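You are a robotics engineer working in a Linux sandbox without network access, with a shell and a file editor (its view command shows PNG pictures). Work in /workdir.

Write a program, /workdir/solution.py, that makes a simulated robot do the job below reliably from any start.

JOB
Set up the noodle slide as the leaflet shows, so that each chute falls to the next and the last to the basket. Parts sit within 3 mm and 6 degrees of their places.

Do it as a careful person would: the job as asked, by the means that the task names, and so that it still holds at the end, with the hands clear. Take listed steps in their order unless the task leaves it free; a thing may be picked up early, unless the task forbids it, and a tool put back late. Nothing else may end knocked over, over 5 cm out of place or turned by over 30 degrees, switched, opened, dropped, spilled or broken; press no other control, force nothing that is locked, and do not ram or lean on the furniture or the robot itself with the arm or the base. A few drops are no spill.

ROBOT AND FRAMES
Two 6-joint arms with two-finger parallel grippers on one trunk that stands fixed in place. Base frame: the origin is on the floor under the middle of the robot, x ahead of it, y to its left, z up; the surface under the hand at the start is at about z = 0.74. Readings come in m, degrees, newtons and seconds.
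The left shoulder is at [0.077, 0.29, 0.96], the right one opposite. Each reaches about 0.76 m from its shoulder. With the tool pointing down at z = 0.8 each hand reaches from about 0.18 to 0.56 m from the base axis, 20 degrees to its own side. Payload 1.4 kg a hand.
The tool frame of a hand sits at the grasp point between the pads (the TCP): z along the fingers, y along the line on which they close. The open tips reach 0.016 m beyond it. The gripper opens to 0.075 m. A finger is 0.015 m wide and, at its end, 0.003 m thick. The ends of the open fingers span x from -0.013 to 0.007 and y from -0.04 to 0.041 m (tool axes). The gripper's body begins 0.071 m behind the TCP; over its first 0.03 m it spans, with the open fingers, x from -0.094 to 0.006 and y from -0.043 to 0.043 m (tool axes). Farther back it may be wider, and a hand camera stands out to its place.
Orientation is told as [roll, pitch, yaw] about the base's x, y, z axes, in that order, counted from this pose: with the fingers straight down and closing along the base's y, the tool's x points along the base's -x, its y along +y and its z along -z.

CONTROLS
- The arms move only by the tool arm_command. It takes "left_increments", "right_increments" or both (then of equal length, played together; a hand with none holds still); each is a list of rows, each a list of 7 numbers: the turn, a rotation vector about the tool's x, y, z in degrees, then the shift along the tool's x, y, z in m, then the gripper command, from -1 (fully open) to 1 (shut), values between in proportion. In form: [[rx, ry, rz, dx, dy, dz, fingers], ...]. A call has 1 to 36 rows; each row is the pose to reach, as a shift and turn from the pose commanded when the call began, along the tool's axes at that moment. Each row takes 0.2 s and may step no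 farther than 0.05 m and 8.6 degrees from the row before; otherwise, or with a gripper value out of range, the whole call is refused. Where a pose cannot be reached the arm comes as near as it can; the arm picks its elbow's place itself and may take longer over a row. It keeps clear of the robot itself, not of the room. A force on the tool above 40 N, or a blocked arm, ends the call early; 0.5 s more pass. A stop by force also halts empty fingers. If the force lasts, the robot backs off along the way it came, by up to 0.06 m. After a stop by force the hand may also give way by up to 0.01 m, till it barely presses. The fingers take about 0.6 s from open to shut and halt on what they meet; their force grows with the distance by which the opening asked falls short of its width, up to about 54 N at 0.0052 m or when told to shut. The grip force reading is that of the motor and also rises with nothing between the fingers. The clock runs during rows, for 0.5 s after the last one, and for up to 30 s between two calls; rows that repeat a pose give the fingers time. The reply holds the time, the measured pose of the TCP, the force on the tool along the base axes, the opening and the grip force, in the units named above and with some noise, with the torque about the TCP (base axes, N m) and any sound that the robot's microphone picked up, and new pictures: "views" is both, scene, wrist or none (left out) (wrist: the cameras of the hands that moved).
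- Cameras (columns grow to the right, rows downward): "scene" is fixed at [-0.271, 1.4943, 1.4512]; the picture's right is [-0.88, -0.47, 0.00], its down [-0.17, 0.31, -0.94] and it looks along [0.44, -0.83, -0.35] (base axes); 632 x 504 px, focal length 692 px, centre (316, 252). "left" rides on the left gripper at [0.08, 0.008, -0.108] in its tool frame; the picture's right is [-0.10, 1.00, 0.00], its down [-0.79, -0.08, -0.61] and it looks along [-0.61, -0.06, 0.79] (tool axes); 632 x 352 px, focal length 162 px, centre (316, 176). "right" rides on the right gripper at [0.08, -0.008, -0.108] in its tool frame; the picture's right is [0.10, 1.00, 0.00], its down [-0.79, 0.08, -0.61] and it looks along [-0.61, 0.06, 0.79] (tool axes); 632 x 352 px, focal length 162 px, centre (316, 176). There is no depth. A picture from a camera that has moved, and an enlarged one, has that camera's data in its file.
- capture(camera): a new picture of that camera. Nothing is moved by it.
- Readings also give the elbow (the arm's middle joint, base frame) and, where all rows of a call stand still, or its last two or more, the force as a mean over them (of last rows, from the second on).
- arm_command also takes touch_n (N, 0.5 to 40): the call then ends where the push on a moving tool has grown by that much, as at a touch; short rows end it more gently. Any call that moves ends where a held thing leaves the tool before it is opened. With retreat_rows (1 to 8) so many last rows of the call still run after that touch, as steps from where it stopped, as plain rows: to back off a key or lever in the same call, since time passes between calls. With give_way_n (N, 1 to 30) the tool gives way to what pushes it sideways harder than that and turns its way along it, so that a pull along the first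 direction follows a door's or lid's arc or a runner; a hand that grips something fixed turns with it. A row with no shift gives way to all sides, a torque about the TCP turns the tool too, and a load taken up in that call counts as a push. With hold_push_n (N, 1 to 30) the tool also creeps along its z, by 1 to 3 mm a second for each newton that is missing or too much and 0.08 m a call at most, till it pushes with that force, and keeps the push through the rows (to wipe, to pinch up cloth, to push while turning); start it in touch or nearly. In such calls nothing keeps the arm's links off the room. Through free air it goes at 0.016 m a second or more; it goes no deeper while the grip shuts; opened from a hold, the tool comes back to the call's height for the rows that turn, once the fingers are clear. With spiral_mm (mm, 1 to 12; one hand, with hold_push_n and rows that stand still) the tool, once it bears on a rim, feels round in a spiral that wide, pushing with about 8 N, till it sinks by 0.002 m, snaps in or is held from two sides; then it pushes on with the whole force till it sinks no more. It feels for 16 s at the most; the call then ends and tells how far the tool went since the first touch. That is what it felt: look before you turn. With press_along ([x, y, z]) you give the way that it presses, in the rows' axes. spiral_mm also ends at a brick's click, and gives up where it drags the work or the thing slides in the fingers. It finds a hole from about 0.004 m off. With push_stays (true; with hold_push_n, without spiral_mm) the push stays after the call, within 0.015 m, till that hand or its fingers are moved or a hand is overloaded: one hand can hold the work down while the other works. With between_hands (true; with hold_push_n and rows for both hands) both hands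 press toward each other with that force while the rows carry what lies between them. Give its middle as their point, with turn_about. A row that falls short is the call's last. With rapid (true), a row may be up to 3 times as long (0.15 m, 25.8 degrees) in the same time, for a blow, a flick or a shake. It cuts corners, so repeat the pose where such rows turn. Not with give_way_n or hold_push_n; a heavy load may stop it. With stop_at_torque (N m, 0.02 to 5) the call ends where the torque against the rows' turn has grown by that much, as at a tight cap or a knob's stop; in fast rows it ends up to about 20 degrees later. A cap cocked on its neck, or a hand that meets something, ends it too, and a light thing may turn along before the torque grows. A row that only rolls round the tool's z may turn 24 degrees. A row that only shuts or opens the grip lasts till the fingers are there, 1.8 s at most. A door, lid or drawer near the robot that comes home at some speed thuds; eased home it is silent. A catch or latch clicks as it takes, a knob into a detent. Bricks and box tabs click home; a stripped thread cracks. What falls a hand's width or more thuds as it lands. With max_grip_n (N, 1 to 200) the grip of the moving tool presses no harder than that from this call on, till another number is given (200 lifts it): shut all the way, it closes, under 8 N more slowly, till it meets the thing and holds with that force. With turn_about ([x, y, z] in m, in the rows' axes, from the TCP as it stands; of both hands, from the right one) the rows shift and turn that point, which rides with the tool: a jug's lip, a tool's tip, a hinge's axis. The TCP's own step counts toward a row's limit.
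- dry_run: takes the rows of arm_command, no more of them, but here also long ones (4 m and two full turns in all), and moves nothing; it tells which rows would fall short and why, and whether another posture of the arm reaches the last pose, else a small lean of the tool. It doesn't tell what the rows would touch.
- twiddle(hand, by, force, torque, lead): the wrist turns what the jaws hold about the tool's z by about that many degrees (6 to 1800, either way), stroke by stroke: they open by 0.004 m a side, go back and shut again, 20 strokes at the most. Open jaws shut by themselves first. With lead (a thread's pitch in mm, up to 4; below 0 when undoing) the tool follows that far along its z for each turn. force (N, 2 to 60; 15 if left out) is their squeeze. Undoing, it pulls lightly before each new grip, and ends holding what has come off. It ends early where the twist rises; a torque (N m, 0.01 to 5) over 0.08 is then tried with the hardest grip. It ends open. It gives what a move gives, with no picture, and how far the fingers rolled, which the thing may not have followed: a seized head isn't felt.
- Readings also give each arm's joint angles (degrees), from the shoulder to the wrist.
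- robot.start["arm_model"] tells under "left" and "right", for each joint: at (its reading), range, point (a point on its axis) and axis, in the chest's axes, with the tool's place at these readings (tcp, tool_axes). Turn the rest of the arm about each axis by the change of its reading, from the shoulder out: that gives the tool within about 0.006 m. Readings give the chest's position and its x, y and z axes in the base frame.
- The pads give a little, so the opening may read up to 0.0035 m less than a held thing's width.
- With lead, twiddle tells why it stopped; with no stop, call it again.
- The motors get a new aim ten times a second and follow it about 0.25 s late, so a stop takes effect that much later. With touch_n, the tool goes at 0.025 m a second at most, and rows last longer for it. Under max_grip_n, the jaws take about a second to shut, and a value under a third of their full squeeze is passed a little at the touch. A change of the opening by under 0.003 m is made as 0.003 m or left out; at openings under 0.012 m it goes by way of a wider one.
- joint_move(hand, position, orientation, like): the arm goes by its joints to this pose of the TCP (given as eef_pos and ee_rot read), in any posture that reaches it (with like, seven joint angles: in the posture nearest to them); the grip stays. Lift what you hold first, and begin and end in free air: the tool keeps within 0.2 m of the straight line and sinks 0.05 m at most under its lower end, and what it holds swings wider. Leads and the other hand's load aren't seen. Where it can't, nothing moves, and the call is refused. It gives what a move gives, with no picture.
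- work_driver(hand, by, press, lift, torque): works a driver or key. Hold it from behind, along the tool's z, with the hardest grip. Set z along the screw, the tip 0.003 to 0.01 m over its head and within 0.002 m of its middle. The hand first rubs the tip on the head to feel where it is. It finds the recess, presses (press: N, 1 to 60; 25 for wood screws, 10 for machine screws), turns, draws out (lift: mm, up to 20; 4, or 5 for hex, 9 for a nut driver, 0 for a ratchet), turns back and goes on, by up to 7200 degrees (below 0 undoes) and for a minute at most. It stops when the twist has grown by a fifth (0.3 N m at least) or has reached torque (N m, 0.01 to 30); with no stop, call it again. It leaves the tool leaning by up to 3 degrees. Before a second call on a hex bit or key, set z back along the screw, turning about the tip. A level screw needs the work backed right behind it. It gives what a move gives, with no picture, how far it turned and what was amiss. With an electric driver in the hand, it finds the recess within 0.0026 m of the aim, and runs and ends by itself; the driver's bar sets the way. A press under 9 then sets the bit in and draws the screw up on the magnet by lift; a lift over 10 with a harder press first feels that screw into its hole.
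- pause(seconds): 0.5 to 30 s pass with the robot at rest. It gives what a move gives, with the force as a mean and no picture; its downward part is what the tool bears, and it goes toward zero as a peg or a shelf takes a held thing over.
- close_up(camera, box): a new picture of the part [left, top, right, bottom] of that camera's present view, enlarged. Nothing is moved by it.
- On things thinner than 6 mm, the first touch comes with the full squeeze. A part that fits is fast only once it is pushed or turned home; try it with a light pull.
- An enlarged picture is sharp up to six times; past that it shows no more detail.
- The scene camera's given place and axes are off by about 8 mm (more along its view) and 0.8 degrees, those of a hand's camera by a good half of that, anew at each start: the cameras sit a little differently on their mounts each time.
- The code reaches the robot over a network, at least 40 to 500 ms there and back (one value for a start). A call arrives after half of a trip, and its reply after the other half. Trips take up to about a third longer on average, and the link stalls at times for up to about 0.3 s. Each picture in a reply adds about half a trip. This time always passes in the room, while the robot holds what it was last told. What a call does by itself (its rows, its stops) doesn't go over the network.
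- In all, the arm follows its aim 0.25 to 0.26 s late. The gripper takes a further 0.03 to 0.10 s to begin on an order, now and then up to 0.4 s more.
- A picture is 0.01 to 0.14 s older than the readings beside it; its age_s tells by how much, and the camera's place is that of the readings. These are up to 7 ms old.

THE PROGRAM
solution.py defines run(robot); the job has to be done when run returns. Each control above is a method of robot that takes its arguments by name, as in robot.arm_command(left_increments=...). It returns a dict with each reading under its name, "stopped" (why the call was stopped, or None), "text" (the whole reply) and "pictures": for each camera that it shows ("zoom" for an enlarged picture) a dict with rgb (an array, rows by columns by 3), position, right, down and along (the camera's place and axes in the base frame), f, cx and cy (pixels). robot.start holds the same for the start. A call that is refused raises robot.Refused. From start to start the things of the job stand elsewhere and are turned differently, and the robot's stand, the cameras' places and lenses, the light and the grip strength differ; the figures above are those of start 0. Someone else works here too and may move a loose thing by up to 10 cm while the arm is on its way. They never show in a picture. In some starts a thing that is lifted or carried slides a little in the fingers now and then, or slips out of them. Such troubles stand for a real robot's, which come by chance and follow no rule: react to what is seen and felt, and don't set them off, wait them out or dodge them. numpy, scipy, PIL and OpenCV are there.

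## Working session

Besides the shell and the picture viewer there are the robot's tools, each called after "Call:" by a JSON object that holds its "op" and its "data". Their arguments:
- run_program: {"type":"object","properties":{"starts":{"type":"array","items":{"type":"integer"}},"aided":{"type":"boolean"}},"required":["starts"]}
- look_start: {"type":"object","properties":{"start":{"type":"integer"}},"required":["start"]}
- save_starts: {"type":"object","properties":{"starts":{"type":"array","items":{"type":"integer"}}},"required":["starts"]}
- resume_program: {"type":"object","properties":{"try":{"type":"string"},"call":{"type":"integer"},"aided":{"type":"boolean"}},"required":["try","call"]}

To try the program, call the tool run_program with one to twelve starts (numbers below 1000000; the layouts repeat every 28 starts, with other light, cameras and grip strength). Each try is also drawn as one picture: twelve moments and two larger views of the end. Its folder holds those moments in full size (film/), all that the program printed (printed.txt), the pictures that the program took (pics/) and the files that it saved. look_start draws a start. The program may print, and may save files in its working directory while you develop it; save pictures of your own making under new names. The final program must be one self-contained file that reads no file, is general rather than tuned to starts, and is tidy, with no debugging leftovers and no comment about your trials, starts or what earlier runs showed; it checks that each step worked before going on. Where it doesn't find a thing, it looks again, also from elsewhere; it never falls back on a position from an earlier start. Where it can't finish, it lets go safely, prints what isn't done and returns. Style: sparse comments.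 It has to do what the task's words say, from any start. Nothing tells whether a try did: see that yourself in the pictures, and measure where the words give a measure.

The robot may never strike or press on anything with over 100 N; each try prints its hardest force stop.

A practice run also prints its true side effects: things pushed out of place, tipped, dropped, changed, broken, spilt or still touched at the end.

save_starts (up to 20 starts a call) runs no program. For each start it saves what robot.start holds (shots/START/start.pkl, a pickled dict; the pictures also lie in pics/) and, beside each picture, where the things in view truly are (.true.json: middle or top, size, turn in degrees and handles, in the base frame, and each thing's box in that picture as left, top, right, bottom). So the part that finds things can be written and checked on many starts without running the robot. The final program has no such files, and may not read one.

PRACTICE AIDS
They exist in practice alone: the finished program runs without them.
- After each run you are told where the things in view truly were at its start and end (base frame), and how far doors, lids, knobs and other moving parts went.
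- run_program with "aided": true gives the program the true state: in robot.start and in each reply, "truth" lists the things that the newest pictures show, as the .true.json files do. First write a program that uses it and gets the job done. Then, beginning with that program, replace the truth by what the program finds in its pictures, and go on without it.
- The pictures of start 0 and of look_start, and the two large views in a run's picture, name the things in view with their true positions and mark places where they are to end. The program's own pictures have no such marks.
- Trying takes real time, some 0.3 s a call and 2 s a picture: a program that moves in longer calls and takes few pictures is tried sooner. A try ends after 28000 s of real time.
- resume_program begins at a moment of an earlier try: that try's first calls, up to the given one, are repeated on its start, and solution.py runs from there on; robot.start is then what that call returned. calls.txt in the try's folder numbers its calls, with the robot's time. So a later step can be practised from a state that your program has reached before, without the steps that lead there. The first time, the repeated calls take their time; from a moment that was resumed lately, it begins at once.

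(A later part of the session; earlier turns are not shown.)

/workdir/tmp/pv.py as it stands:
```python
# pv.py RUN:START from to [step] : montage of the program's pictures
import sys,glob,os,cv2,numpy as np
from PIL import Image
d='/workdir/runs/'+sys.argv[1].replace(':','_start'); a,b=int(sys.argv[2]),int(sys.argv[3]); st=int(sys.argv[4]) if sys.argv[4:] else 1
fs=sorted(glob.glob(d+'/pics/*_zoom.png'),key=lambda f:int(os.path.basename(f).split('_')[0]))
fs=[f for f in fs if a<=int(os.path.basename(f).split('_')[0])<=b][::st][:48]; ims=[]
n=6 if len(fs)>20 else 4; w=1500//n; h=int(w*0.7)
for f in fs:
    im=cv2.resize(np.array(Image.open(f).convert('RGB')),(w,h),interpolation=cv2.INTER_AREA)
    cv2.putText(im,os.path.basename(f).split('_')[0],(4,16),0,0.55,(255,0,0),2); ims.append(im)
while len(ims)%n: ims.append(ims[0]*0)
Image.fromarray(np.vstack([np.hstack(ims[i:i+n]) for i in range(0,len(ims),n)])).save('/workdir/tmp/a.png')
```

Call:
{"op": "run_program", "data": {"starts": [27,18,23], "aided": true}}

```text
start 27: the program ran to its end; ended at 1846 s after 926 calls; force stops 0; side effects: none; picture: runs/041_start27/film.png
truly, at the start (base frame, m): noodle slide base middle [0.537, 0.027, 0.757], turned -91.0 degrees; post piece middle [0.439, -0.18, 0.776], turned -90.0 degrees; bamboo chute middle [0.443, 0.306, 0.77], turned -90.0 degrees; post piece middle [0.52, -0.185, 0.776], turned 141.0 degrees; post piece middle [0.439, -0.24, 0.776], turned -90.0 degrees; bamboo chute middle [0.517, 0.306, 0.77], turned -90.0 degrees; post piece middle [0.503, -0.24, 0.776], turned -90.0 degrees; post piece middle [0.439, -0.3, 0.776], turned -90.0 degrees; post piece middle [0.503, -0.3, 0.776], turned -90.0 degrees; bamboo chute middle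 [0.591, 0.306, 0.77], turned -90.0 degrees; dipping cup middle [0.445, -0.37, 0.77], turned -90.0 degrees; dipping cup middle [0.535, -0.424, 0.77], turned 33.0 degrees; noodle basket middle [0.532, 0.473, 0.764], turned -90.0 degrees; spring onion dish middle [0.447, 0.473, 0.757], turned -90.0 degrees; water pump middle [0.583, -0.19, 0.77], turned -90.0 degrees; riser pipe middle [0.592, -0.375, 0.848], turned -90.0 degrees
truly, at the end (base frame, m): noodle slide base middle [0.537, 0.027, 0.757], turned -91.0 degrees; post piece middle [0.564, 0.122, 0.793], turned -91.0 degrees; bamboo chute middle [0.468, 0.064, 0.837], turned -90.0 degrees; post piece middle [0.564, 0.122, 0.843], turned 179.0 degrees; post piece middle [0.622, 0.026, 0.793], turned -91.0 degrees; bamboo chute middle [0.622, 0.025, 0.937], turned 89.0 degrees; post piece middle [0.622, 0.026, 0.843], turned -1.0 degrees; post piece middle [0.468, 0.063, 0.793], turned -90.0 degrees; post piece middle [0.622, 0.026, 0.893], turned -91.0 degrees; bamboo chute middle [0.564, 0.122, 0.887], turned 179.0 degrees; dipping cup middle [0.546, -0.014, 0.779], turned -58.0 degrees; dipping cup middle [0.544, -0.084, 0.779], turned 150.0 degrees; noodle basket middle [0.464, -0.063, 0.765], turned 89.0 degrees; spring onion dish middle [0.546, 0.055, 0.766], turned -153.0 degrees; water pump middle [0.621, -0.094, 0.771], turned -91.0 degrees; riser pipe middle [0.621, -0.094, 0.886], turned -1.0 degrees

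start 18: the program ran to its end; ended at 2455 s after 1086 calls; force stops 0; side effects: slide chute is still touched; picture: runs/041_start18/film.png
truly, at the start (base frame, m): noodle slide base middle [0.448, -0.092, 0.757], turned -178.0 degrees; post piece middle [0.389, -0.28, 0.776], turned -90.0 degrees; bamboo chute middle [0.394, 0.155, 0.77], turned -90.0 degrees; post piece middle [0.465, -0.349, 0.776], turned -98.0 degrees; post piece middle [0.389, -0.34, 0.776], turned -90.0 degrees; bamboo chute middle [0.468, 0.155, 0.77], turned -90.0 degrees; post piece middle [0.596, -0.477, 0.771], turned -152.0 degrees; post piece middle [0.389, -0.4, 0.776], turned -90.0 degrees; post piece middle [0.528, -0.551, 0.776], turned 93.0 degrees; bamboo chute middle [0.6, 0.224, 0.765], turned -12.0 degrees; dipping cup middle [0.395, -0.47, 0.77], turned -90.0 degrees; dipping cup middle [0.457, -0.532, 0.77], turned -90.0 degrees; noodle basket middle [0.484, 0.322, 0.764], turned -90.0 degrees; spring onion dish middle [0.399, 0.323, 0.757], turned -90.0 degrees; water pump middle [0.533, -0.29, 0.77], turned -90.0 degrees; riser pipe middle [0.542, -0.475, 0.848], turned -90.0 degrees
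truly, at the end (base frame, m): noodle slide base middle [0.448, -0.092, 0.757], turned -178.0 degrees; post piece middle [0.481, -0.021, 0.793], turned -88.0 degrees; bamboo chute middle [0.481, -0.021, 0.837], turned -178.0 degrees; post piece middle [0.544, -0.113, 0.793], turned -88.0 degrees; post piece middle [0.451, -0.177, 0.793], turned 3.0 degrees; bamboo chute middle [0.395, 0.37, 0.792], turned 94.0 degrees; post piece middle [0.596, -0.477, 0.771], turned -152.0 degrees; post piece middle [0.544, -0.113, 0.843], turned -88.0 degrees; post piece middle [0.451, -0.177, 0.843], turned -177.0 degrees; bamboo chute middle [0.6, 0.224, 0.765], turned -12.0 degrees; dipping cup middle [0.407, -0.1, 0.779], turned -54.0 degrees; dipping cup middle [0.336, -0.104, 0.779], turned 47.0 degrees; noodle basket middle [0.356, -0.024, 0.765], turned -178.0 degrees; spring onion dish middle [0.478, -0.1, 0.766], turned -124.0 degrees; water pump middle [0.332, -0.182, 0.771], turned 2.0 degrees; riser pipe middle [0.542, -0.475, 0.848], turned -90.0 degrees
Not in place: middle chute, post, highest chute, riser, spout

start 23: the program ran to its end; ended at 2893 s after 1096 calls; force stops 0; side effects: none; picture: runs/041_start23/film.png
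truly, at the start (base frame, m): noodle slide base middle [0.531, -0.019, 0.757], turned -85.0 degrees; post piece middle [0.439, -0.23, 0.776], turned -90.0 degrees; bamboo chute middle [0.443, 0.256, 0.77], turned -90.0 degrees; post piece middle [0.503, -0.23, 0.776], turned -90.0 degrees; post piece middle [0.439, -0.29, 0.776], turned -90.0 degrees; bamboo chute middle [0.517, 0.256, 0.77], turned -90.0 degrees; post piece middle [0.503, -0.29, 0.776], turned -90.0 degrees; post piece middle [0.439, -0.35, 0.776], turned -90.0 degrees; post piece middle [0.503, -0.39, 0.776], turned -21.0 degrees; bamboo chute middle [0.651, 0.301, 0.765], turned -46.0 degrees; dipping cup middle [0.445, -0.42, 0.77], turned -90.0 degrees; dipping cup middle [0.585, -0.482, 0.77], turned -88.0 degrees; noodle basket middle [0.532, 0.423, 0.764], turned -90.0 degrees; spring onion dish middle [0.447, 0.423, 0.757], turned -90.0 degrees; water pump middle [0.567, -0.257, 0.77], turned 172.0 degrees; riser pipe middle [0.592, -0.425, 0.848], turned -90.0 degrees
truly, at the end (base frame, m): noodle slide base middle [0.469, 0.189, 0.757], turned -78.0 degrees; post piece middle [0.552, 0.206, 0.793], turned 12.0 degrees; bamboo chute middle [0.474, 0.287, 0.887], turned -168.0 degrees; post piece middle [0.552, 0.207, 0.843], turned 12.0 degrees; post piece middle [0.393, 0.208, 0.793], turned -77.0 degrees; bamboo chute middle [0.393, 0.208, 0.837], turned -77.0 degrees; post piece middle [0.552, 0.207, 0.893], turned -78.0 degrees; post piece middle [0.473, 0.287, 0.793], turned -78.0 degrees; post piece middle [0.473, 0.286, 0.843], turned 12.0 degrees; bamboo chute middle [0.552, 0.206, 0.937], turned 103.0 degrees; dipping cup middle [0.486, 0.149, 0.779], turned -70.0 degrees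; dipping cup middle [0.502, 0.08, 0.779], turned -78.0 degrees; noodle basket middle [0.42, 0.084, 0.765], turned 102.0 degrees; spring onion dish middle [0.472, 0.217, 0.766], turned -136.0 degrees; water pump middle [0.577, 0.09, 0.771], turned 102.0 degrees; riser pipe middle [0.483, -0.518, 0.748], turned -89.0 degrees
Not in place: pump, basket, cup, cup, dish, post, post, post, lowest chute, post, post, middle chute, post, highest chute, riser, spout
```

```bash
cd /workdir; ./sm 041; N=70 W=190 ./lg 041:27 1 5000 'PICK|put|SETB|NOTE|find (leaf|chute|.*tray)|Error'
```

```text
== 18 [1085 p402 1544s] 176 pump does not go in ;781 chute does not go in ;881 chute does not go in ;983 chute does not go in ;1030 LAG [-19.1   9.2  -3.1  -1.6  -3.7   2.2];1030 arm fell short ;1031 LAG [ 23.2 -13.3   5.6   2.3   4.1  -2.3];1031 arm fell short ;1063 LAG [-18.6  12.7  -5.3  -2.1  -2.9   1.6];1063 arm fell short ;1072 chute is not to be seen in the fingers ;1075 LAG [-12.9  19.1  -3.9  -2.2  -1.1   1.3];1081 LAG [-18.9   2.3   0.8  -0.9  -5.5   1. ];
== 23 [1095 p427 2116s] 195 pump does not go in ;240 basket is not seen clearly ;962 LAG [ -2.1 -53.  -13.3  13.6   1.3  -6.5];962 arm fell short ;969 place of the riser is not where it was ;970 LAG [ -1.9  47.    3.9 -12.9  -1.3   6.7];970 arm fell short ;1012 GONE pump 0.28 294;1012 GONE basket 0.0 563;1012 GONE cup 0.0 424;1012 GONE cup 0.01 546;1012 GONE dish 0.02 169;1012 GONE post 0.05 255;1012 GONE post 0.0 229;
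== 27 [926 p385 1115s] 61 pump is not seen clearly ;
57 find red tray 0.86(497 -327 740 y-2 t0)* 0.51(497 -387 736 y-3 t2)
57 find brown tray 0.76(519 353 740 y-2 t0)* 0.40(522 397 738 y-1 t2) 0.40(522 414 739 y-1 t1)
57 find leaflet 0.97(717 -90 745 y5 t2)* 0.88(720 -99 742 y6 t1) 0.73(724 -153 744 y6 t1)
57 find chute 0.95(518 288 746 y-92 t1)* 0.92(443 291 746 y-92 t0)* 0.88(592 286 744 y-92 t1)* 0.60(521 309 746 y87 t8)
59 PICK 0 pump right (590 -204 758 y88 t3) lean 32.5 40.0 False
61 SETBACK the pump is not seen clearly 
91 find red tray 0.83(496 -327 741 y-2 t1)* 0.50(494 -385 741 y-2 t1)
91 find brown tray 0.77(519 352 740 y-2 t0)* 0.77(519 352 740 y-2 t0) 0.44(520 398 741 y-0 t3)
91 find leaflet 0.98(717 -91 745 y5 t2)* 0.89(720 -99 742 y6 t2) 0.78(725 -153 743 y6 t1)
91 find chute 0.96(444 290 746 y-92 t0)* 0.94(519 288 746 y-92 t3)* 0.84(592 285 744 y-93 t1)* 0.75(446 284 744 y-92 t2) 0.58(523 318 747 y-93 t5)
93 PICK 0 pump right (576 -206 747 y88 t0) lean 30.37 40.0 False
95 PICK 0 pump right (562 -210 742 y88 t1) lean 30.21 40.0 False
103 put pump slot 0.13
141 PICK 1 basket left (538 456 746 y88 t1) lean 30.63 56.0 False
148 put basket slot 0.31
188 PICK 2 cup right (418 -383 744 y-3 t1) lean 21.41 53.0 False
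195 put cup slot 0.01
228 PICK 3 cup right (507 -443 746 y-1 t0) lean 14.97 53.0 False
235 put cup slot 0.24
294 PICK 4 dish left (452 458 746 y0 t1) lean 30.26 45.0 False
301 put dish slot 0.3
340 PICK 5 post right (413 -313 749 y-1 t1) lean 22.02 26.0 False
347 put post slot 0.24
384 PICK 6 post left (424 -195 750 y86 t1) lean 38.38 26.0 False
391 put post slot 0.26
424 PICK 7 post right (416 -253 748 y-2 t1) lean 44.54 26.0 False
431 put post slot 0.1
463 PICK 8 lowest chute left (443 290 745 y-92 t1) lean 18.07 40.0 False
470 put lowest chute slot 0.34
504 PICK 9 post right (502 -202 747 y50 t0) lean 52.17 26.0 False
511 put post slot 0.32
543 PICK 10 post right (482 -257 748 y-2 t1) lean 44.5 26.0 False
552 put post slot 0.13
589 PICK 11 middle chute left (592 285 744 y-93 t1) lean 28.09 41.0 False
596 put middle chute slot 0.1
630 PICK 12 post right (479 -316 747 y-2 t0) lean 52.42 26.0 False
637 put post slot 0.1
673 PICK 13 highest chute left (518 288 745 y-92 t1) lean 12.3 40.0 (510 420 745 y135 t0)
680 put highest chute (510 420 745 y135 t0) 0.32
691 PICK 13 highest chute left (508 419 746 y135 t1) lean 59.93 41.0 False
698 put highest chute (507 420 744 y135 t0) 0.45
709 PICK 13 highest chute left (506 419 745 y135 t1) lean 59.97 41.0 False
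717 put highest chute slot 6.53
755 PICK 14 riser right (572 -396 747 y-1 t0) lean 59.84 15.0 False
762 put riser slot 0.15
835 PICK 15 spout right (563 -333 748 y88 t0) lean 52.53 70.0 False
837 PICK 15 spout right (553 -330 743 y93 t12) lean 40.52 70.0 False
839 PICK 15 spout right (554 -332 746 y88 t1) lean 51.12 70.0 False
847 put spout slot 0.7
```

```bash
cd /workdir; N=70 W=210 ./lg 041:23 930 975
```

```text
930 rehearse 22.0 [-3.9 1.3 16.4 0.2 1. -0.2] False [7.4 -3.8 1.6]
931 rehearse 16.5 [0.6 -0.2 20.7 -0.1 0.1 -0.1] False [5.4 -1.7 0.5]
934 in hand 1 [0.84 0.79 0.79] 3 0.99 [0. -0. -0. 0. 0. 0.2]
934 measured 0.92/998 0.97/303 0.75/4 0.00/1 0.79/14 [0.1 0.1 0.1 0.1 0.1 0.5] ERR(0 1 0 y0 t0/0)
935 rehearse 16.5 [-0.2 0.4 14.2 0.1 -0. 0.1] True [7.6 -2.5 -0.1]
936 step 13.5 [-0.3 0.4 11.4 0.1 0.1 0.] [7.6 -2.9 0.5]
937 step 10.5 [0.1 0.8 7.8 0.1 0.1 0.1] [7.3 -1.6 0.3]
938 step 7.5 [0.2 1.4 4.8 0.1 0.1 0.2] [7.4 -2.1 0.2]
939 step 4.5 [-0.1 1.5 1.6 0.1 0.1 0.2] [7.7 -2.8 -0.4]
940 step 1.5 [0.7 0.6 0.2 -0.1 -0.2 0.1] [7.6 -2.2 0.7]
941 in hand 1 [0.84 0.79 0.79] 3 0.99 [0. -0. 0.1 0. 0. 0.1]
941 pressed [1.3 0.1 0.7 -0.2 -0.3 0.2] 0.7
944 in hand 1 [0.84 0.79 0.79] 3 0.99 [0. -0. 0.1 0. 0. 0.1]
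944 measured 0.89/996 0.99/176 0.80/5 0.00/1 0.00/1 [0.1 0.1 0.1 0.2 0.1 2.] ERR(-0 1 -0 y1 t0/0)
944 pressed [0.5 -0.2 0.1 -0.1 -0.3 0.1] 0.1
949 snug/proud 0.75 0.75 [0. -0.4 -0.1 0.1 0.1 1.8]
949 stock highest chute 0.89 929
949 seated? highest chute [-0.1 -0.3 -0.1 0.2 -0. 2.2] 0.9 943 ERR(0 1 1 y0 t0/0)
949 aim 14 riser right (579 -438 747 y0 t0) lean 59.93 15.0 False
949 go right 1 0.02 (350 -435 1173 y-25 t105)
950 go left 1 0.02 (350 435 1173 y25 t105)
951 go right 1 0.02 (560 -432 1022 y-15 t150)
953 tight 0.85 0.63
953 inspect 0.88 204 [-1.4 -0.7 3.8 1.7 4.1 -25.9] (578 -439 750 y-26 t5) ERR(-0 -0 4 y-24 t4/5)
954 near spout 0.97 160
954 PICK 14 riser right (578 -438 751 y-29 t5) lean 57.06 15.0 False
954 go right 2 0.02 (534 -457 854 y22 t123)
956 close 0.88 160 [3.6 1.4 -0.3 0. 0.4 -1.3] (581 -439 750 y-31 t5) ERR(4 -1 4 y-29 t5/5)
958 reach [1.2 -0.6 -1. 0.2 -0.4 -0.4] [-0.3 -0.1 -0.5 -0.1 -0. 0.]
959 width 13.3 15.0
960 gripped 0.67 [0.8 -0.4 0.5 2.3 0.2 0.7] [1.1 1. 0.6 0.7 0.7 4.1]
961 put riser slot 0.2
961 go right 2 0.02 (621 -146 893 y45 t121)
962 LAG [-2.1 -53. -13.3 13.6 1.3 -6.5]
962 SETBACK the arm fell short 
962 put riser slot 0.2
962 go right 2 0.02 (621 -147 893 y45 t121)
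963 lookouts 120 [1. 1.] (np.float64(4.3), np.float64(1.0), np.float64(1.6), array([-343., 198., 56.]))
963 go left 2 0.02 (328 -72 852 y-65 t126)
969 in hand 1 [0.51 0.46 0.48] 6 0.84 SLID [-6. 0.8 -1.8 -3.1 -5.4 0.1]
969 measured 0.55/323 0.00/254 0.06/639 [0.8 0.6 0.4 0.2 0.2 2.4] ERR(-50 227 2 y-10 t4/7)
969 measured 0.50/316 0.01/255 0.06/626 [0.8 0.6 0.5 0.2 0.2 2.4] ERR(-50 224 -0 y-11 t4/7)
969 SETBACK the place of the riser is not where it was 
970 LAG [-1.9 47. 3.9 -12.9 -1.3 6.7]
970 SETBACK the arm fell short 
971 put riser (377 -282 748 y-45 t45) 0.02
971 go left 2 0.02 (350 435 1173 y25 t105)
972 go right 2 0.02 (431 -281 840 y-1 t161)
974 in hand 1 [0.58 0.52 0.54] 3 0.79 SLID [0. -0.3 1.4 0.4 -2.1 -0.7]
975 rehearse 14.5 [-1.6 0.5 18.2 0.6 0.3 0.6] True [-0.1 0.3 2.1]
```

```bash
cd /workdir && sed -n 86,215p src/arm.py | grep -v '#DBG'; sed -n 112,200p src/plan.py | grep -v '#DBG'
```

```text
    def read(self, T):
        q = self.ik(T)
        self.reading, self.joints.read = T, q if np.isfinite(q).all() else self.joints.read
        self.joints.step(0)

    def balls(self, q, width):
        """Balls that fill the arm and the hand, for rows of joint angles."""
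        links, (centres, radii) = self.links(q), hand_balls(width)
        centres = [apply(links[k], [point]) for k, point, _ in self.BALLS] + [apply(links[-1] @ self.HOME, centres)]
        return np.concatenate(centres, -2), np.r_[[r for _, _, r in self.BALLS], radii]

    def bulk(self, q, spare):
        """What the other arm has to keep out of."""
        centres, radii = self.balls(q, self.width)
        some = (radii > 0.02) | (np.arange(len(radii)) % 5 == 0)
        return cans(centres[some], radii[some] + spare)

    def view(self, points=None, box=None):
        picture = self.eye.picture(box or self.eye.whole.box_round(points))
        self.read(camera_of(picture) @ inv(self.mount))
        return View(picture, self.eye.camera, self.eye.whole.grey, [self.hand, self.fingers] + self.other.outside)

    def send(self, poses, **options):
        """Rows toward poses as they would be read."""
        fingers = 1 - 2 * self.opening / OPEN
        rows = [[float(v) for v in (*deg(d[3:]), *d[:3], fingers)] for d in offset(self.aim, np.array(poses))]
        try:
            reply = self.robot.arm_command(**{self.side + '_increments': rows}, **options)
        except self.robot.Refused as why:
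            raise Setback(why)
        self.note(reply)
        self.aim = self.reading if reply['stopped'] else poses[-1]
        if reply['stopped']:
            raise Setback(reply['stopped'])

    def rows(self, start, path, pace):
        """Rows along a path of joint angles, easing in and out."""
        path = np.concatenate([np.linspace(a, b, int(np.abs(b - a).max() / rad(3)) + 2)[1:]
                               for a, b in zip([self.ik(start) + self.joints.error, *path], path)])
        poses = np.r_[[start], self.fk(path - self.joints.error)]
        gaps = offset(poses[:-1], poses[1:])
        length = np.r_[0, np.cumsum(np.maximum(norm(gaps[:, :3]), norm(gaps[:, 3:]) / rad(200)) / pace + 1e-9)]
        count = int(length[-1]) + (3 if length[-1] > 0.7 else 1)
        speed = np.minimum(np.minimum(np.arange(count) + 1, np.arange(count)[::-1] + 1), 3)
        s = np.interp(np.cumsum(speed) / speed.sum() * length[-1], length, np.arange(len(length)))
        k = np.minimum(s.astype(int), len(gaps) - 1)
        return list(nudge(poses[k], gaps[k] * (s - k)[:, None]))

    def follow(self, *legs, pace=0.03, rest=4, **options):
        """Goes along paths of joint angles, one after the other, and comes to rest."""
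        rows = [self.aim]
        for leg in legs:
            rows += self.rows(rows[-1], leg, pace)
        rows = rows[1:] + rows[-1:] * rest
        for k in range(0, len(rows), 36):
            self.send(rows[k:k + 36], **options)
        lag = offset(self.aim, self.reading)
        if norm(lag[:3]) > 0.02 or norm(lag[3:]) > rad(5):
            self.aim = self.reading
            raise Setback('the arm fell short')

    def straight(self, *tools, **options):
        """Goes in straight lines through tool poses."""
        tools = [self.target, *tools]
        self.follow(*[self.solve(blend(a, b, np.linspace(0, 1, 7)[1:])) for a, b in zip(tools, tools[1:])], **options)

    def ease(self, tool, within):
        """Goes slowly to a tool pose and makes up for the lag."""
        aim = moved(tool, -0.5 * misfit(self.tool, self.target)[:3])
        for _ in range(4):
            self.straight(aim, pace=0.003, rest=2)
            miss = misfit(self.tool, tool)[:3]
            if norm(miss) < within:
                break
            aim = moved(aim, -0.6 * miss)

    def creep(self, tool, way):
        """Comes up to a tool pose from behind in small steps, and never goes back."""
        aim = self.target
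        for _ in range(20):
            miss = misfit(self.tool, tool)[:3]
            short = -miss @ way
            if short < 0.0005:
                break
            aim = moved(aim, way * np.clip(0.4 * short, 0.0005, 0.002) - 0.25 * (miss + short * way))
            self.straight(aim, pace=0.002, rest=2)

    def grip(self, opening, force=200, rows=4):
        self.opening = opening
        self.send([self.aim] * rows, max_grip_n=force)
    """How much of a joint is seen from each eye; what lies within `inner` of it does not count as in the way."""
    ways = eyes - joint
    steps = np.linspace(inner, np.minimum(norm(ways) - 0.03, 0.6), 40).T[..., None] * unit(ways)[:, None]
    sides = 0.012 * unit(np.cross(ways, EZ))[:, None]
    return np.mean([clearance(joint + steps + s * sides, 0, solids, 0.001) > 0 for s in (-1, 0, 1)], 0)


def lookouts(arm, seat, scene, solids):
    """Joint angles, best first, with which the idle arm sees across the other cameras' lines to the seat of this arm's load."""
    idle, kind, tool = arm.other, arm.held.kind, seat @ inv(arm.held.T)
    joint, inner = apply(seat, kind.entry * EZ), 0.025 if kind.pegged else norm(kind.shape.high[:2]) + 0.01
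    heading, rise, far, k = grid(rad(np.arange(0, 360, 10)), rad([8, 16, 24, 33]), [0.25, 0.32, 0.4, 0.5], range(5)).T
    aside, lean = rad([(0, 42), (35, 42), (-35, 42), (35, 62), (-35, 62)])[k.astype(int)].T
    eyes = joint - far[:, None] * (about(EZ, heading) @ about(EY, rise))[..., 0]
    q = idle.ik(pose(hand_axes(heading + aside, lean - rise), eyes) @ pose(p=-idle.mount[:3, 3]))
    q, eyes = (a[(idle.margin(q) > rad(8)) & (eyes[:, 0] < 0.62)] for a in (q, eyes))
    working = arm.solve(np.array([moved(tool, (kind.entry + 0.004) * EZ), tool @ shift(z=-BACK)]))
    beam = cans(joint + np.outer(np.arange(0.1, 0.7, 0.04), unit(scene - joint)), [0.02] * 15)
    low = solid(2000, 2000, 0, 1000 * TABLE + 60)
    free = gaps(idle, q, NARROW, solids + beam + [low] + arm.bulk(arm.q, 0.06) + arm.bulk(working[0], 0.06) + arm.bulk(working[1], 0.06)) > 0.025
    q, eyes = q[free], eyes[free]
    others = np.array([scene, apply(arm.fk(working[0]), arm.mount[:3, 3])])
    hiding = solids + placed(kind.solids, moved(seat, (kind.entry + 0.004) * EZ)) + cans(*arm.balls(working[0], arm.width))
    seen = in_sight(np.r_[others, eyes], joint, inner, hiding)
    ways = unit((np.r_[others, eyes] - joint) * (EX + EY))
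    across = (1 - (ways[2:] @ ways[:2].T) ** 2) @ (seen[:2] * (1, 0.4) + 0.1)
    worth = seen[2:] ** 2 * (0.15 + across) * norm((eyes - joint)[:, :2]) / norm(eyes - joint) ** 2
    return q[np.argsort(-worth)[:(worth > 0).sum()]]


def route(arm, goal, width, solids, margin, rng):
    """Joint angles to pass through on a clear way to the goal, or None."""
    load, count, ends = arm.held, 240, np.array([arm.q, goal])
    stir = rng.normal(size=(count, 6)) * rad([15, 25, 20, 10, 15, 15]) * rng.uniform(0.1, 1, (count, 1))
    stir[:, 1] = -np.abs(stir[:, 1])
    stir[:, 3] -= (stir[:, 1] + stir[:, 2]) * rng.uniform(0.3, 1, count)
    nodes = ends[0] + np.outer(rng.uniform(-0.5, 1.5, count).clip(0, 1), ends[1] - ends[0]) + stir
    ways_out = np.r_[np.outer([0.03, 0.06, 0.09], EZ), rng.uniform((-0.09, -0.06, 0), (0.02, 0.06, 0.1), (12, 3))]
    nodes = np.concatenate([nodes, *arm.ik(moved(arm.fk(ends), ways_out[:, None]))])
    nodes = nodes[arm.margin(nodes) > rad(6)]
    tips, room = arm.fk(ends)[:, :3, 3], gaps(arm, ends, width, solids, load) - 0.002

    def tipped(q):
        return tilt_of(arm.fk(q) @ load.T) if load and load.kind is DISH else np.zeros(len(q))

    def clear(q):
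        need = (room + 10 * margin * norm(arm.fk(q)[:, None, :3, 3] - tips)).min(1).clip(max=margin)
        return (gaps(arm, q, width, solids, load) >= need) & (tipped(q) < tipped(ends).max() + rad(15))

    nodes = np.r_[ends, nodes[clear(nodes)]]
    places = arm.fk(nodes)[:, :3, 3]
    length = norm(places[:, None] - places) + 0.15 * norm(nodes[:, None] - nodes)
    low = ramp(places[:, 2] - TABLE, 0.13, 0.05)
    cost, checked = length + 0.04 + 1.5 * (low[:, None] + low) * norm(places[:, None, :2] - places[:, :2]), set()
    for _ in range(400):
        far, onward = csgraph.dijkstra(cost, indices=1, return_predecessors=True)
        if not np.isfinite(far[0]):
            break
        path = [0]
        while path[-1] != 1:
            path.append(onward[path[-1]])
        for a, b in zip(path, path[1:]):
            if (a, b) not in checked and not clear(np.linspace(nodes[a], nodes[b], int(length[a, b] / 0.012) + 3)).all():
                cost[a, b] = cost[b, a] = np.inf
                cost[[a, b]] += 0.03
                cost[:, [a, b]] += 0.03
                break
            checked.add((a, b))
        else:
            return nodes[path[1:]]
```

View /workdir/runs/041_start23/film.png

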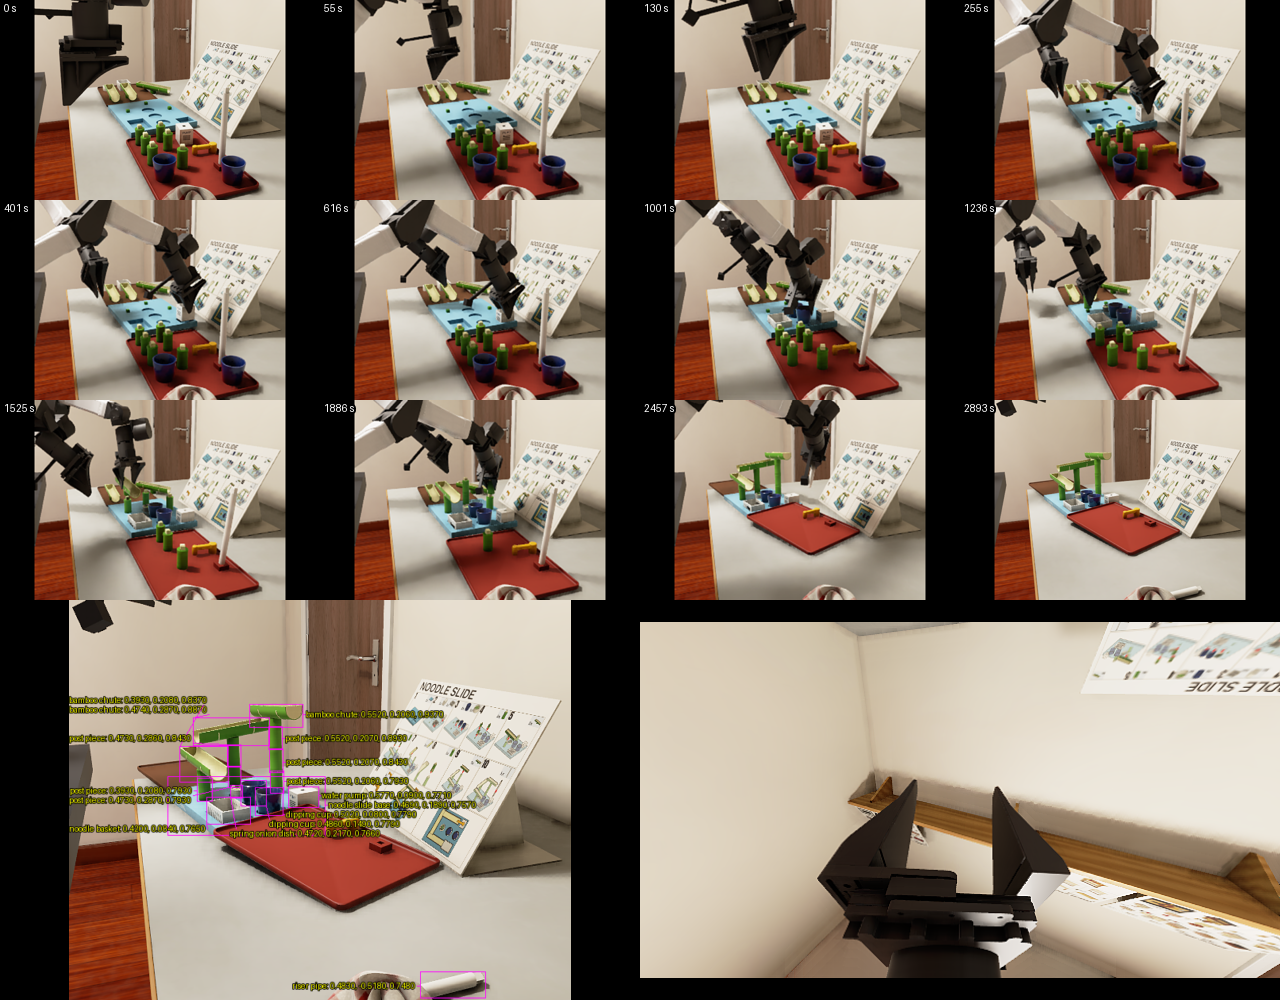

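```bash
cd /workdir && python3 tmp/pv.py 041:23 950 975; grep -n "RISER\b\|riser" src/parts.py; grep -n "def tray\|tray" src/parts.py
```

```text
225:RISER = Kind('riser', Shape(turned([(0, 12), (7.5, 12), (7.5, 193), (0, 193)], WHITE), peg(4.5, 193, 205, WHITE, WHITE),
240:STOCK = {PUMP: 1, BASKET: 1, CUP: 2, DISH: 1, POST: 6, CHUTE: 3, RISER: 1, SPOUT: 1}
271:    riser = Slot('riser', RISER, pump, z=PUMP_HEIGHT - PEG_HEIGHT)
272:    return steps + [riser, Slot('spout', SPOUT, riser, z=RISER_HEIGHT - PEG_HEIGHT, yaw=180)]
160:def tray(name, paint, *beside):
183:FIXTURES = tray('red tray', RED, CLOTHS), tray('brown tray', BROWN), leaflet()
```

View /workdir/tmp/a.png

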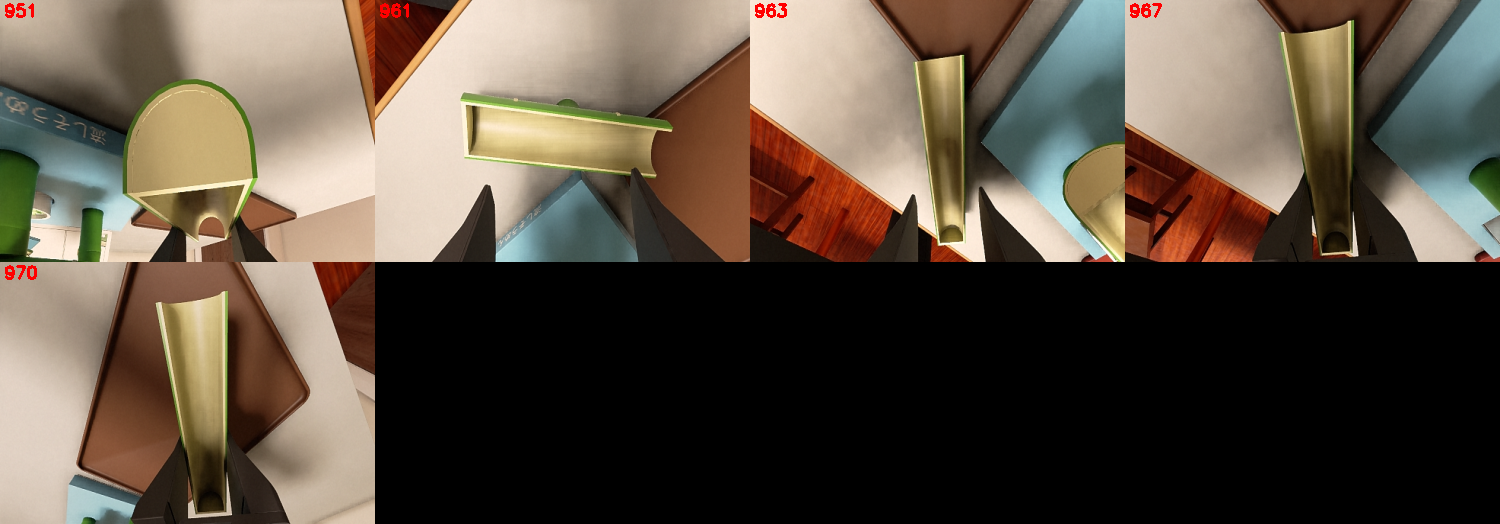

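```bash
cd /workdir && ls runs/041_start23/pics/*_zoom.png | sed 's/.*\///; s/_zoom.png//' | sort -n | tail -70 | tr '\n' ' '; echo; sed -n '950,972p' runs/041_start23/calls.txt | tr '\n' ';'; wc -l runs/041_start23/calls.txt; cat tmp/show.py; N=30 W=200 ./lg 041:23 1 960 'PICK|put' | tail -12
```

```text
1008 1009 1010 1013 1014 1015 1019 1020 1022 1026 1031 1032 1033 1034 1035 1041 1051 1052 1054 1056 1058 1060 1062 1064 1067 1069 1071 1073 1075 1077 1079 1082 1085 1086 1088 1090 1092 1094 1096 1098 1101 1103 1105 1107 1109 1111 1113 1115 1116 1118 1122 1123 1125 1127 1129 1131 1133 1135 1138 1140 1142 1144 1146 1148 1150 1152 1153 1155 1157 1160 
950 2390.2 s arm_command;951 2396.4 s arm_command;952 2400.6 s arm_command;953 2401.0 s close_up;954 2402.1 s close_up;955 2407.0 s arm_command;956 2407.5 s close_up;957 2410.4 s arm_command;958 2413.4 s arm_command;959 2415.6 s arm_command;960 2416.0 s close_up;961 2418.9 s arm_command;962 2424.7 s arm_command;963 2428.4 s arm_command;964 2435.8 s arm_command;965 2436.3 s close_up;966 2436.9 s close_up;967 2437.6 s close_up;968 2438.2 s close_up;969 2438.9 s close_up;970 2443.7 s arm_command;971 2446.8 s arm_command;972 2457.2 s arm_command;1096 runs/041_start23/calls.txt
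# show.py run n n n ... : overlays of the fitted outlines (yellow = matched)
from util import *
import os
G=load('kin','shape','colour','fit','parts'); globals().update(G)
KINDS={k.name:k for k in (*STOCK,*FIXTURES,BASE)}
def stream(path):
    out=[]; f=open(path,'rb')
    while True:
        try: out.append(pickle.load(f))
        except Exception: return out
def rundir(r): return glob.glob(f'/workdir/runs/{r.replace(":","_start")}')[0]
_F={}
def picfile(d,n,k='zoom'):
    if n==0: return f'{d}/pics/000_{k}.png'
    if d not in _F:
        ns=[i for i,c in enumerate(stream(d+'/calls.pkl')) if i and c[2]['pictures']]
        fs=sorted({int(os.path.basename(f).split('_')[0]) for f in glob.glob(d+'/pics/*.png')}-{0})
        _F[d]=dict(zip(ns,fs))
    return f'{d}/pics/{_F[d][n]:03d}_{k}.png'
def scene_of(d,n,snaps=None):
    sn=[s for s in (snaps or stream(d+'/snaps.pkl')) if s[0]==n]
    rgb=np.array(Image.open(picfile(d,n)).convert('RGB'))
    if not sn: return rgb,None,None
    _,T,f,c,grey,scr,ths=sn[-1]
    v=View(dict(rgb=rgb,f=f,cx=c[0]+.5,cy=c[1]+.5),Body(T),grey,[Body(P,PALM if k=='palm' else CAMERA_HOUSING if k=='cam' else fingers_shape(k)) for k,P in scr])
    things=[Part(KINDS[k],P) for k,P,_ in ths]
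    return v,things,[t for t,x in zip(things,ths) if x[2]]
if __name__=='__main__':
    d=rundir(sys.argv[1]); snaps=stream(d+'/snaps.pkl'); ims=[]
    picfile(d,min(s[0] for s in snaps if s[0]))
    for n in map(int,sys.argv[2:]):
        n=max(k for k in _F[d] if k<=n)
        v,things,sought=scene_of(d,n,snaps)
        im=v if things is None else overlay(G,v,things,sought)
        if im.shape[0]>352 and len(sys.argv)>4: im=cv2.resize(im,None,fx=352/504,fy=352/504,interpolation=cv2.INTER_AREA)
        cv2.putText(im,str(n),(4,16),0,0.6,(255,0,0),2); ims.append(im)
    mont(ims,2,'/workdir/tmp/a.png')
578 PICK 8 lowest chute left (513 244 744 y-91 t1) lean 17.78 40.0 False
585 put lowest chute slot 0.27
623 PICK 9 post right (487 -401 748 y69 t1) lean 45.16 26.0 False
630 put post slot 0.2
677 PICK 10 post right (490 -241 748 y-1 t0) lean 44.7 26.0 False
684 put post slot 0.14
786 PICK 11 middle chute left (439 245 744 y-91 t1) lean 27.24 41.0 False
793 put middle chute slot 0.35
833 PICK 12 post right (489 -301 748 y89 t0) lean 44.76 26.0 False
840 put post slot 0.06
877 PICK 13 highest chute left (649 288 737 y-47 t1) lean 39.42 40.0 (350 120 740 y45 t0)
884 put highest chute (350 120 740 y45 t0) 0.51
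```

```bash
cd /workdir/tmp && python3 show.py 041:23 953 956 960 965 967 969; sed -n 156,240p ../src/parts.py
```

```text
        self.family = np.unique(keys.min(0), return_inverse=True)[1]
        return self


def tray(name, paint, *beside):
    a = rad(np.arange(4)[:, None] * 90 + [0, 30, 60, 90]).ravel()
    centres, ways = np.repeat([(1, 1), (-1, 1), (-1, -1), (1, -1)], 4, 0) * (98, 148), np.c_[np.cos(a), np.sin(a)]
    rings = [np.c_[centres * (r > 0) + r * ways, np.full(16, z)] for r, z in ((0, 0), (14, 0), (17, 10), (15, 13), (10, 5), (9, 0.5), (0, 0.5))]
    rims = [solid(4, 165, 0, 13, at=(s * 111, 0)) for s in (1, -1)] + [solid(115, 4, 0, 13, at=(0, s * 161)) for s in (1, -1)]
    return Kind(name, Shape(loft(rings, paint), sharp=False), [solid(115, 165, 0, 5), *rims, *beside], 1, yaws=(-25, 25), floor=5)


def leaflet():
    slant = pose(about(EY, rad(28)))
    rings = [1000 * apply(slant, np.array([(x, -y, z), (x, y, z), (-x, y, z), (-x, -y, z)]) / 1000)
             for x, y, z in ((0, 0, 0), (1, 210, 0), (1, 210, 297), (0, 0, 297))]
    return Kind('leaflet', Shape(loft(rings, WHITE)), [solid(8, 212, 0, 300, at=(4, 0), frame=slant)], 1,
                yaws=(-30, 30), paints=[OTHER])


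ROUND, CROSSWISE, ROUGH = np.arange(0, 360, 15), np.array([0, 180]), 4
ALL_FACES = [EZ, EX, EY, -EZ]
OVERTURNED, ON_SIDE = pose(about(EX, math.pi)), {s: pose(about(EX, s * math.pi / 2)) for s in (1, -1)}
ALONG_TROUGH = TROUGH @ pose(about(EY, math.pi / 2))
BASE = Kind('base', base_shape(), [solid(150, 118, -20, DECK)] + [solid(6, 6, DECK, DECK + PEG_HEIGHT, at=at) for at in PEGS],
            1, floor=DECK)
CLOTHS = solid(150, 150, 0, 60, at=(0, -355))
FIXTURES = tray('red tray', RED, CLOTHS), tray('brown tray', BROWN), leaflet()
POST = Kind('post', Shape(turned([(0, 0), (13.5, 0), (13.1, 6), (13.1, 40), (13.55, 50), (0, 50)], GREEN),
                          peg(6, 50, 62, CREAM, GREEN)), [rod(13.5, 0, 50), solid(6, 6, 50, 62)], 4, [EZ, EX]
            ).fitted(PEG_HEIGHT, 1.7, 200, grasps([(0, 0, 22), (0, 0, 30)], 26, ROUND, 22, spares=(17, 9)),
                     grasps([(0, 0, 25)], 26, ROUND, 60, backs=[11], spares=(17, 9), cost=ROUGH),
                     grasps([(0, 0, -25)], 26, ROUND, 60, backs=[11], frame=OVERTURNED, cost=ROUGH),
                     *[grasps([(0, 31 * s, 0)], 62, CROSSWISE, 0, (-8, 0, 8), (6, 10), frame=ON_SIDE[s], cost=ROUGH) for s in ON_SIDE])
CUP = Kind('cup', Shape(turned([(0, 0), (21.2, 0), (27.2, 49.8), (24.45, 49.8), (19, 5), (0, 5)], [OTHER] * 2 + [NAVY] * 3)),
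           [rod(24, 0, 25), rod(27, 25, 50)], 24, [EZ, (1, 0, 0.12), -EZ], paints=[NAVY]
           ).fitted(RECESS_DEPTH, 1.8, 25, grasps([(0, 0, 38)], 53, ROUND, 10, spares=(17, 10)),
                    grasps([(0, 0, -25)], 50, ROUND, 10, frame=OVERTURNED, cost=ROUGH))
DISH = Kind('dish', Shape(turned([(0, 0), (22.5, 0), (22.5, 24), (19.8, 24), (19.8, 15), (0, 15)], [OTHER] * 2 + [WHITE] * 2 + [OTHER])),
            [rod(22.5, 0, 24)], 24, paints=[GREEN]
            ).fitted(RECESS_DEPTH, 1.5, 30, grasps([(0, 0, 27)], 45, ROUND, 5, backs=[0]))
PUMP = Kind('pump', Shape(squared([(0, 0, 0), (20, 24.8, 0), (20, 24.8, 50), (5, 5, 50), (5, 5, 38), (0, 0, 38)], WHITE)),
            [solid(20, 25, 0, 50)], 2, ALL_FACES
            ).fitted(POCKET_DEPTH, 1.0, 40, grasps([(0, 0, 36), (0, 10, 36), (0, -10, 36)], 40, CROSSWISE + 90, 15, spares=(17, 9)),
                     grasps([(0, 0, 36), (8, 0, 36), (-8, 0, 36)], 50, CROSSWISE, 15, spares=(17, 9)),
                     grasps([(0, 0, -20)], 40, CROSSWISE + 90, 15, frame=OVERTURNED, cost=ROUGH),
                     grasps([(0, 0, -20)], 50, CROSSWISE, 15, frame=OVERTURNED, cost=ROUGH),
                     *[grasps([(0, 25 * s, 0)], 50, CROSSWISE, 0, (-10, 0, 10), frame=ON_SIDE[s], cost=ROUGH) for s in ON_SIDE])
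BASKET = Kind('basket', Shape(squared([(0, 0, 0), (42.5, 28, 0), (42.5, 28, 38), (39.5, 25, 38), (39.5, 25, 3), (0, 0, 3)], WHITE)),
              [solid(42.5, 28, 0, 38)], 2, ALL_FACES
              ).fitted(POCKET_DEPTH, 1.7, 30, grasps([(0, 0, 36), (15, 0, 36), (-15, 0, 36)], 56, CROSSWISE, 10, backs=[0]),
                       grasps([(41, 0, 28), (-41, 0, 28)], 3, CROSSWISE + 90, 10, backs=[0], cost=ROUGH),
                       grasps([(0, 26.5, 28), (0, -26.5, 28)], 3, CROSSWISE, 10, backs=[0], cost=ROUGH),
                       grasps([(x, 0, -15) for x in (0, 20, -20)], 56, CROSSWISE, 10, frame=OVERTURNED, cost=ROUGH),
                       *[grasps([(0, 19 * s, 15)], 38, CROSSWISE, 0, frame=ON_SIDE[s], cost=ROUGH) for s in ON_SIDE],
                       walls=[solid(42.5, 28, 0, 3)] + [wall for s in (1, -1) for wall in (
                           solid(1.5, 28, 0, 38, at=(41 * s, 0)), solid(42.5, 1.5, 0, 38, at=(0, 26.5 * s)))])
ON_AXIS = [(x, 0, 0) for x in (0, 20, -20, 40, -40)]
CHUTE = Kind('chute', chute_shape(),
             [rod(14, 0, 18), solid(7, 20, -85, 85, at=(-1, 0), frame=ALONG_TROUGH), solid(14, 19.5, -85, 85, 14, (6, 0), ALONG_TROUGH)],
             1, [TROUGH[:3, :3] @ up if up is not EZ else up for up in (EZ, (0, 1, 0.17), (0, -1, 0.17), -EZ)]
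             ).fitted(PEG_HEIGHT, 1.7, 200, grasps(ON_AXIS, 40, CROSSWISE, 10, frame=TROUGH),
                      grasps(ON_AXIS, 41, CROSSWISE, 10, (-20, -10, 10, 20), backs=[-1], frame=TROUGH),
                      grasps([(0, 0, -4), (0, 0, -1)], 28, CROSSWISE + 90, 70, (-15, 0, 15), (8,), frame=OVERTURNED, cost=ROUGH),
                      grasps([(0, 0, 22)], 44.5, CROSSWISE, 10, (-98, -90, -82, 82, 90, 98), (10, 15), cost=ROUGH),
                      grasps([(x, y, 11) for x in (0, 40, -40) for y in (18.5, -18.5)], 3.5, CROSSWISE, 10, (-12, 0, 12), [0],
                             frame=TROUGH, cost=ROUGH + 1),
                      grasps([(-83.25, y, z) for y, z in ((0, 6), (4, 8), (-4, 8))], 3, CROSSWISE + 90, 20, backs=(0, 4),
                             frame=TROUGH, cost=ROUGH + 2), walls=chute_walls())
RISER = Kind('riser', Shape(turned([(0, 12), (7.5, 12), (7.5, 193), (0, 193)], WHITE), peg(4.5, 193, 205, WHITE, WHITE),
                            squared([(0, 0, 0), (3, 3, 0), (4.5, 4.5, 2.3), (4.5, 4.5, 12)], WHITE)),
             [rod(7.5, 0, 205)], 4, [EZ, EX]
             ).fitted(PEG_HEIGHT, 1.6, 200, grasps([(0, 0, z) for z in (70, 95, 120, 145, 170)], 15, ROUND, 50, backs=(0, 11)),
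                      grasps([(0, 0, z) for z in (30, 100, 175)], 15, ROUND, 70, backs=[14], spares=(17, 9), cost=ROUGH),
                      grasps([(0, 0, -z) for z in (30, 100, 175)], 15, ROUND, 70, backs=[14], spares=(17, 9), frame=OVERTURNED, cost=ROUGH),
                      wobble=4)
SPOUT = Kind('spout', spout_shape(), [rod(11, 0, 28), rod(7.5, 0, 27, (52, 0)), solid(26, 6, 14, 26, at=(26, 0))], 1,
             [EZ, (-0.068, 1, 0), (-0.068, -1, 0), -EZ]
             ).fitted(PEG_HEIGHT, 1.6, 200, grasps([(0, 0, 20)], 22, np.arange(0, 360, 7.5), 20, backs=(0, 7, 10, 13), spares=(17, 9)),
                      grasps([(24.2, 0, 17)], 70, CROSSWISE + 90, 20, backs=(0, 7, 11), cost=2),
                      grasps([(24.2, 0, -12)], 70, CROSSWISE + 90, 20, backs=(3, 9), frame=OVERTURNED, cost=ROUGH),
                      grasps([(0, 0, -8)], 22, ROUND, 20, backs=(0, 7, 12), frame=OVERTURNED, cost=ROUGH),
                      *[grasps([(0, 14 * s, 0)], 28, CROSSWISE, 0, (-10, 0, 10), (7, 11), frame=ON_SIDE[s], cost=ROUGH) for s in ON_SIDE],
                      untouched=slice(1, 3), wobble=5)
STOCK = {PUMP: 1, BASKET: 1, CUP: 2, DISH: 1, POST: 6, CHUTE: 3, RISER: 1, SPOUT: 1}
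```

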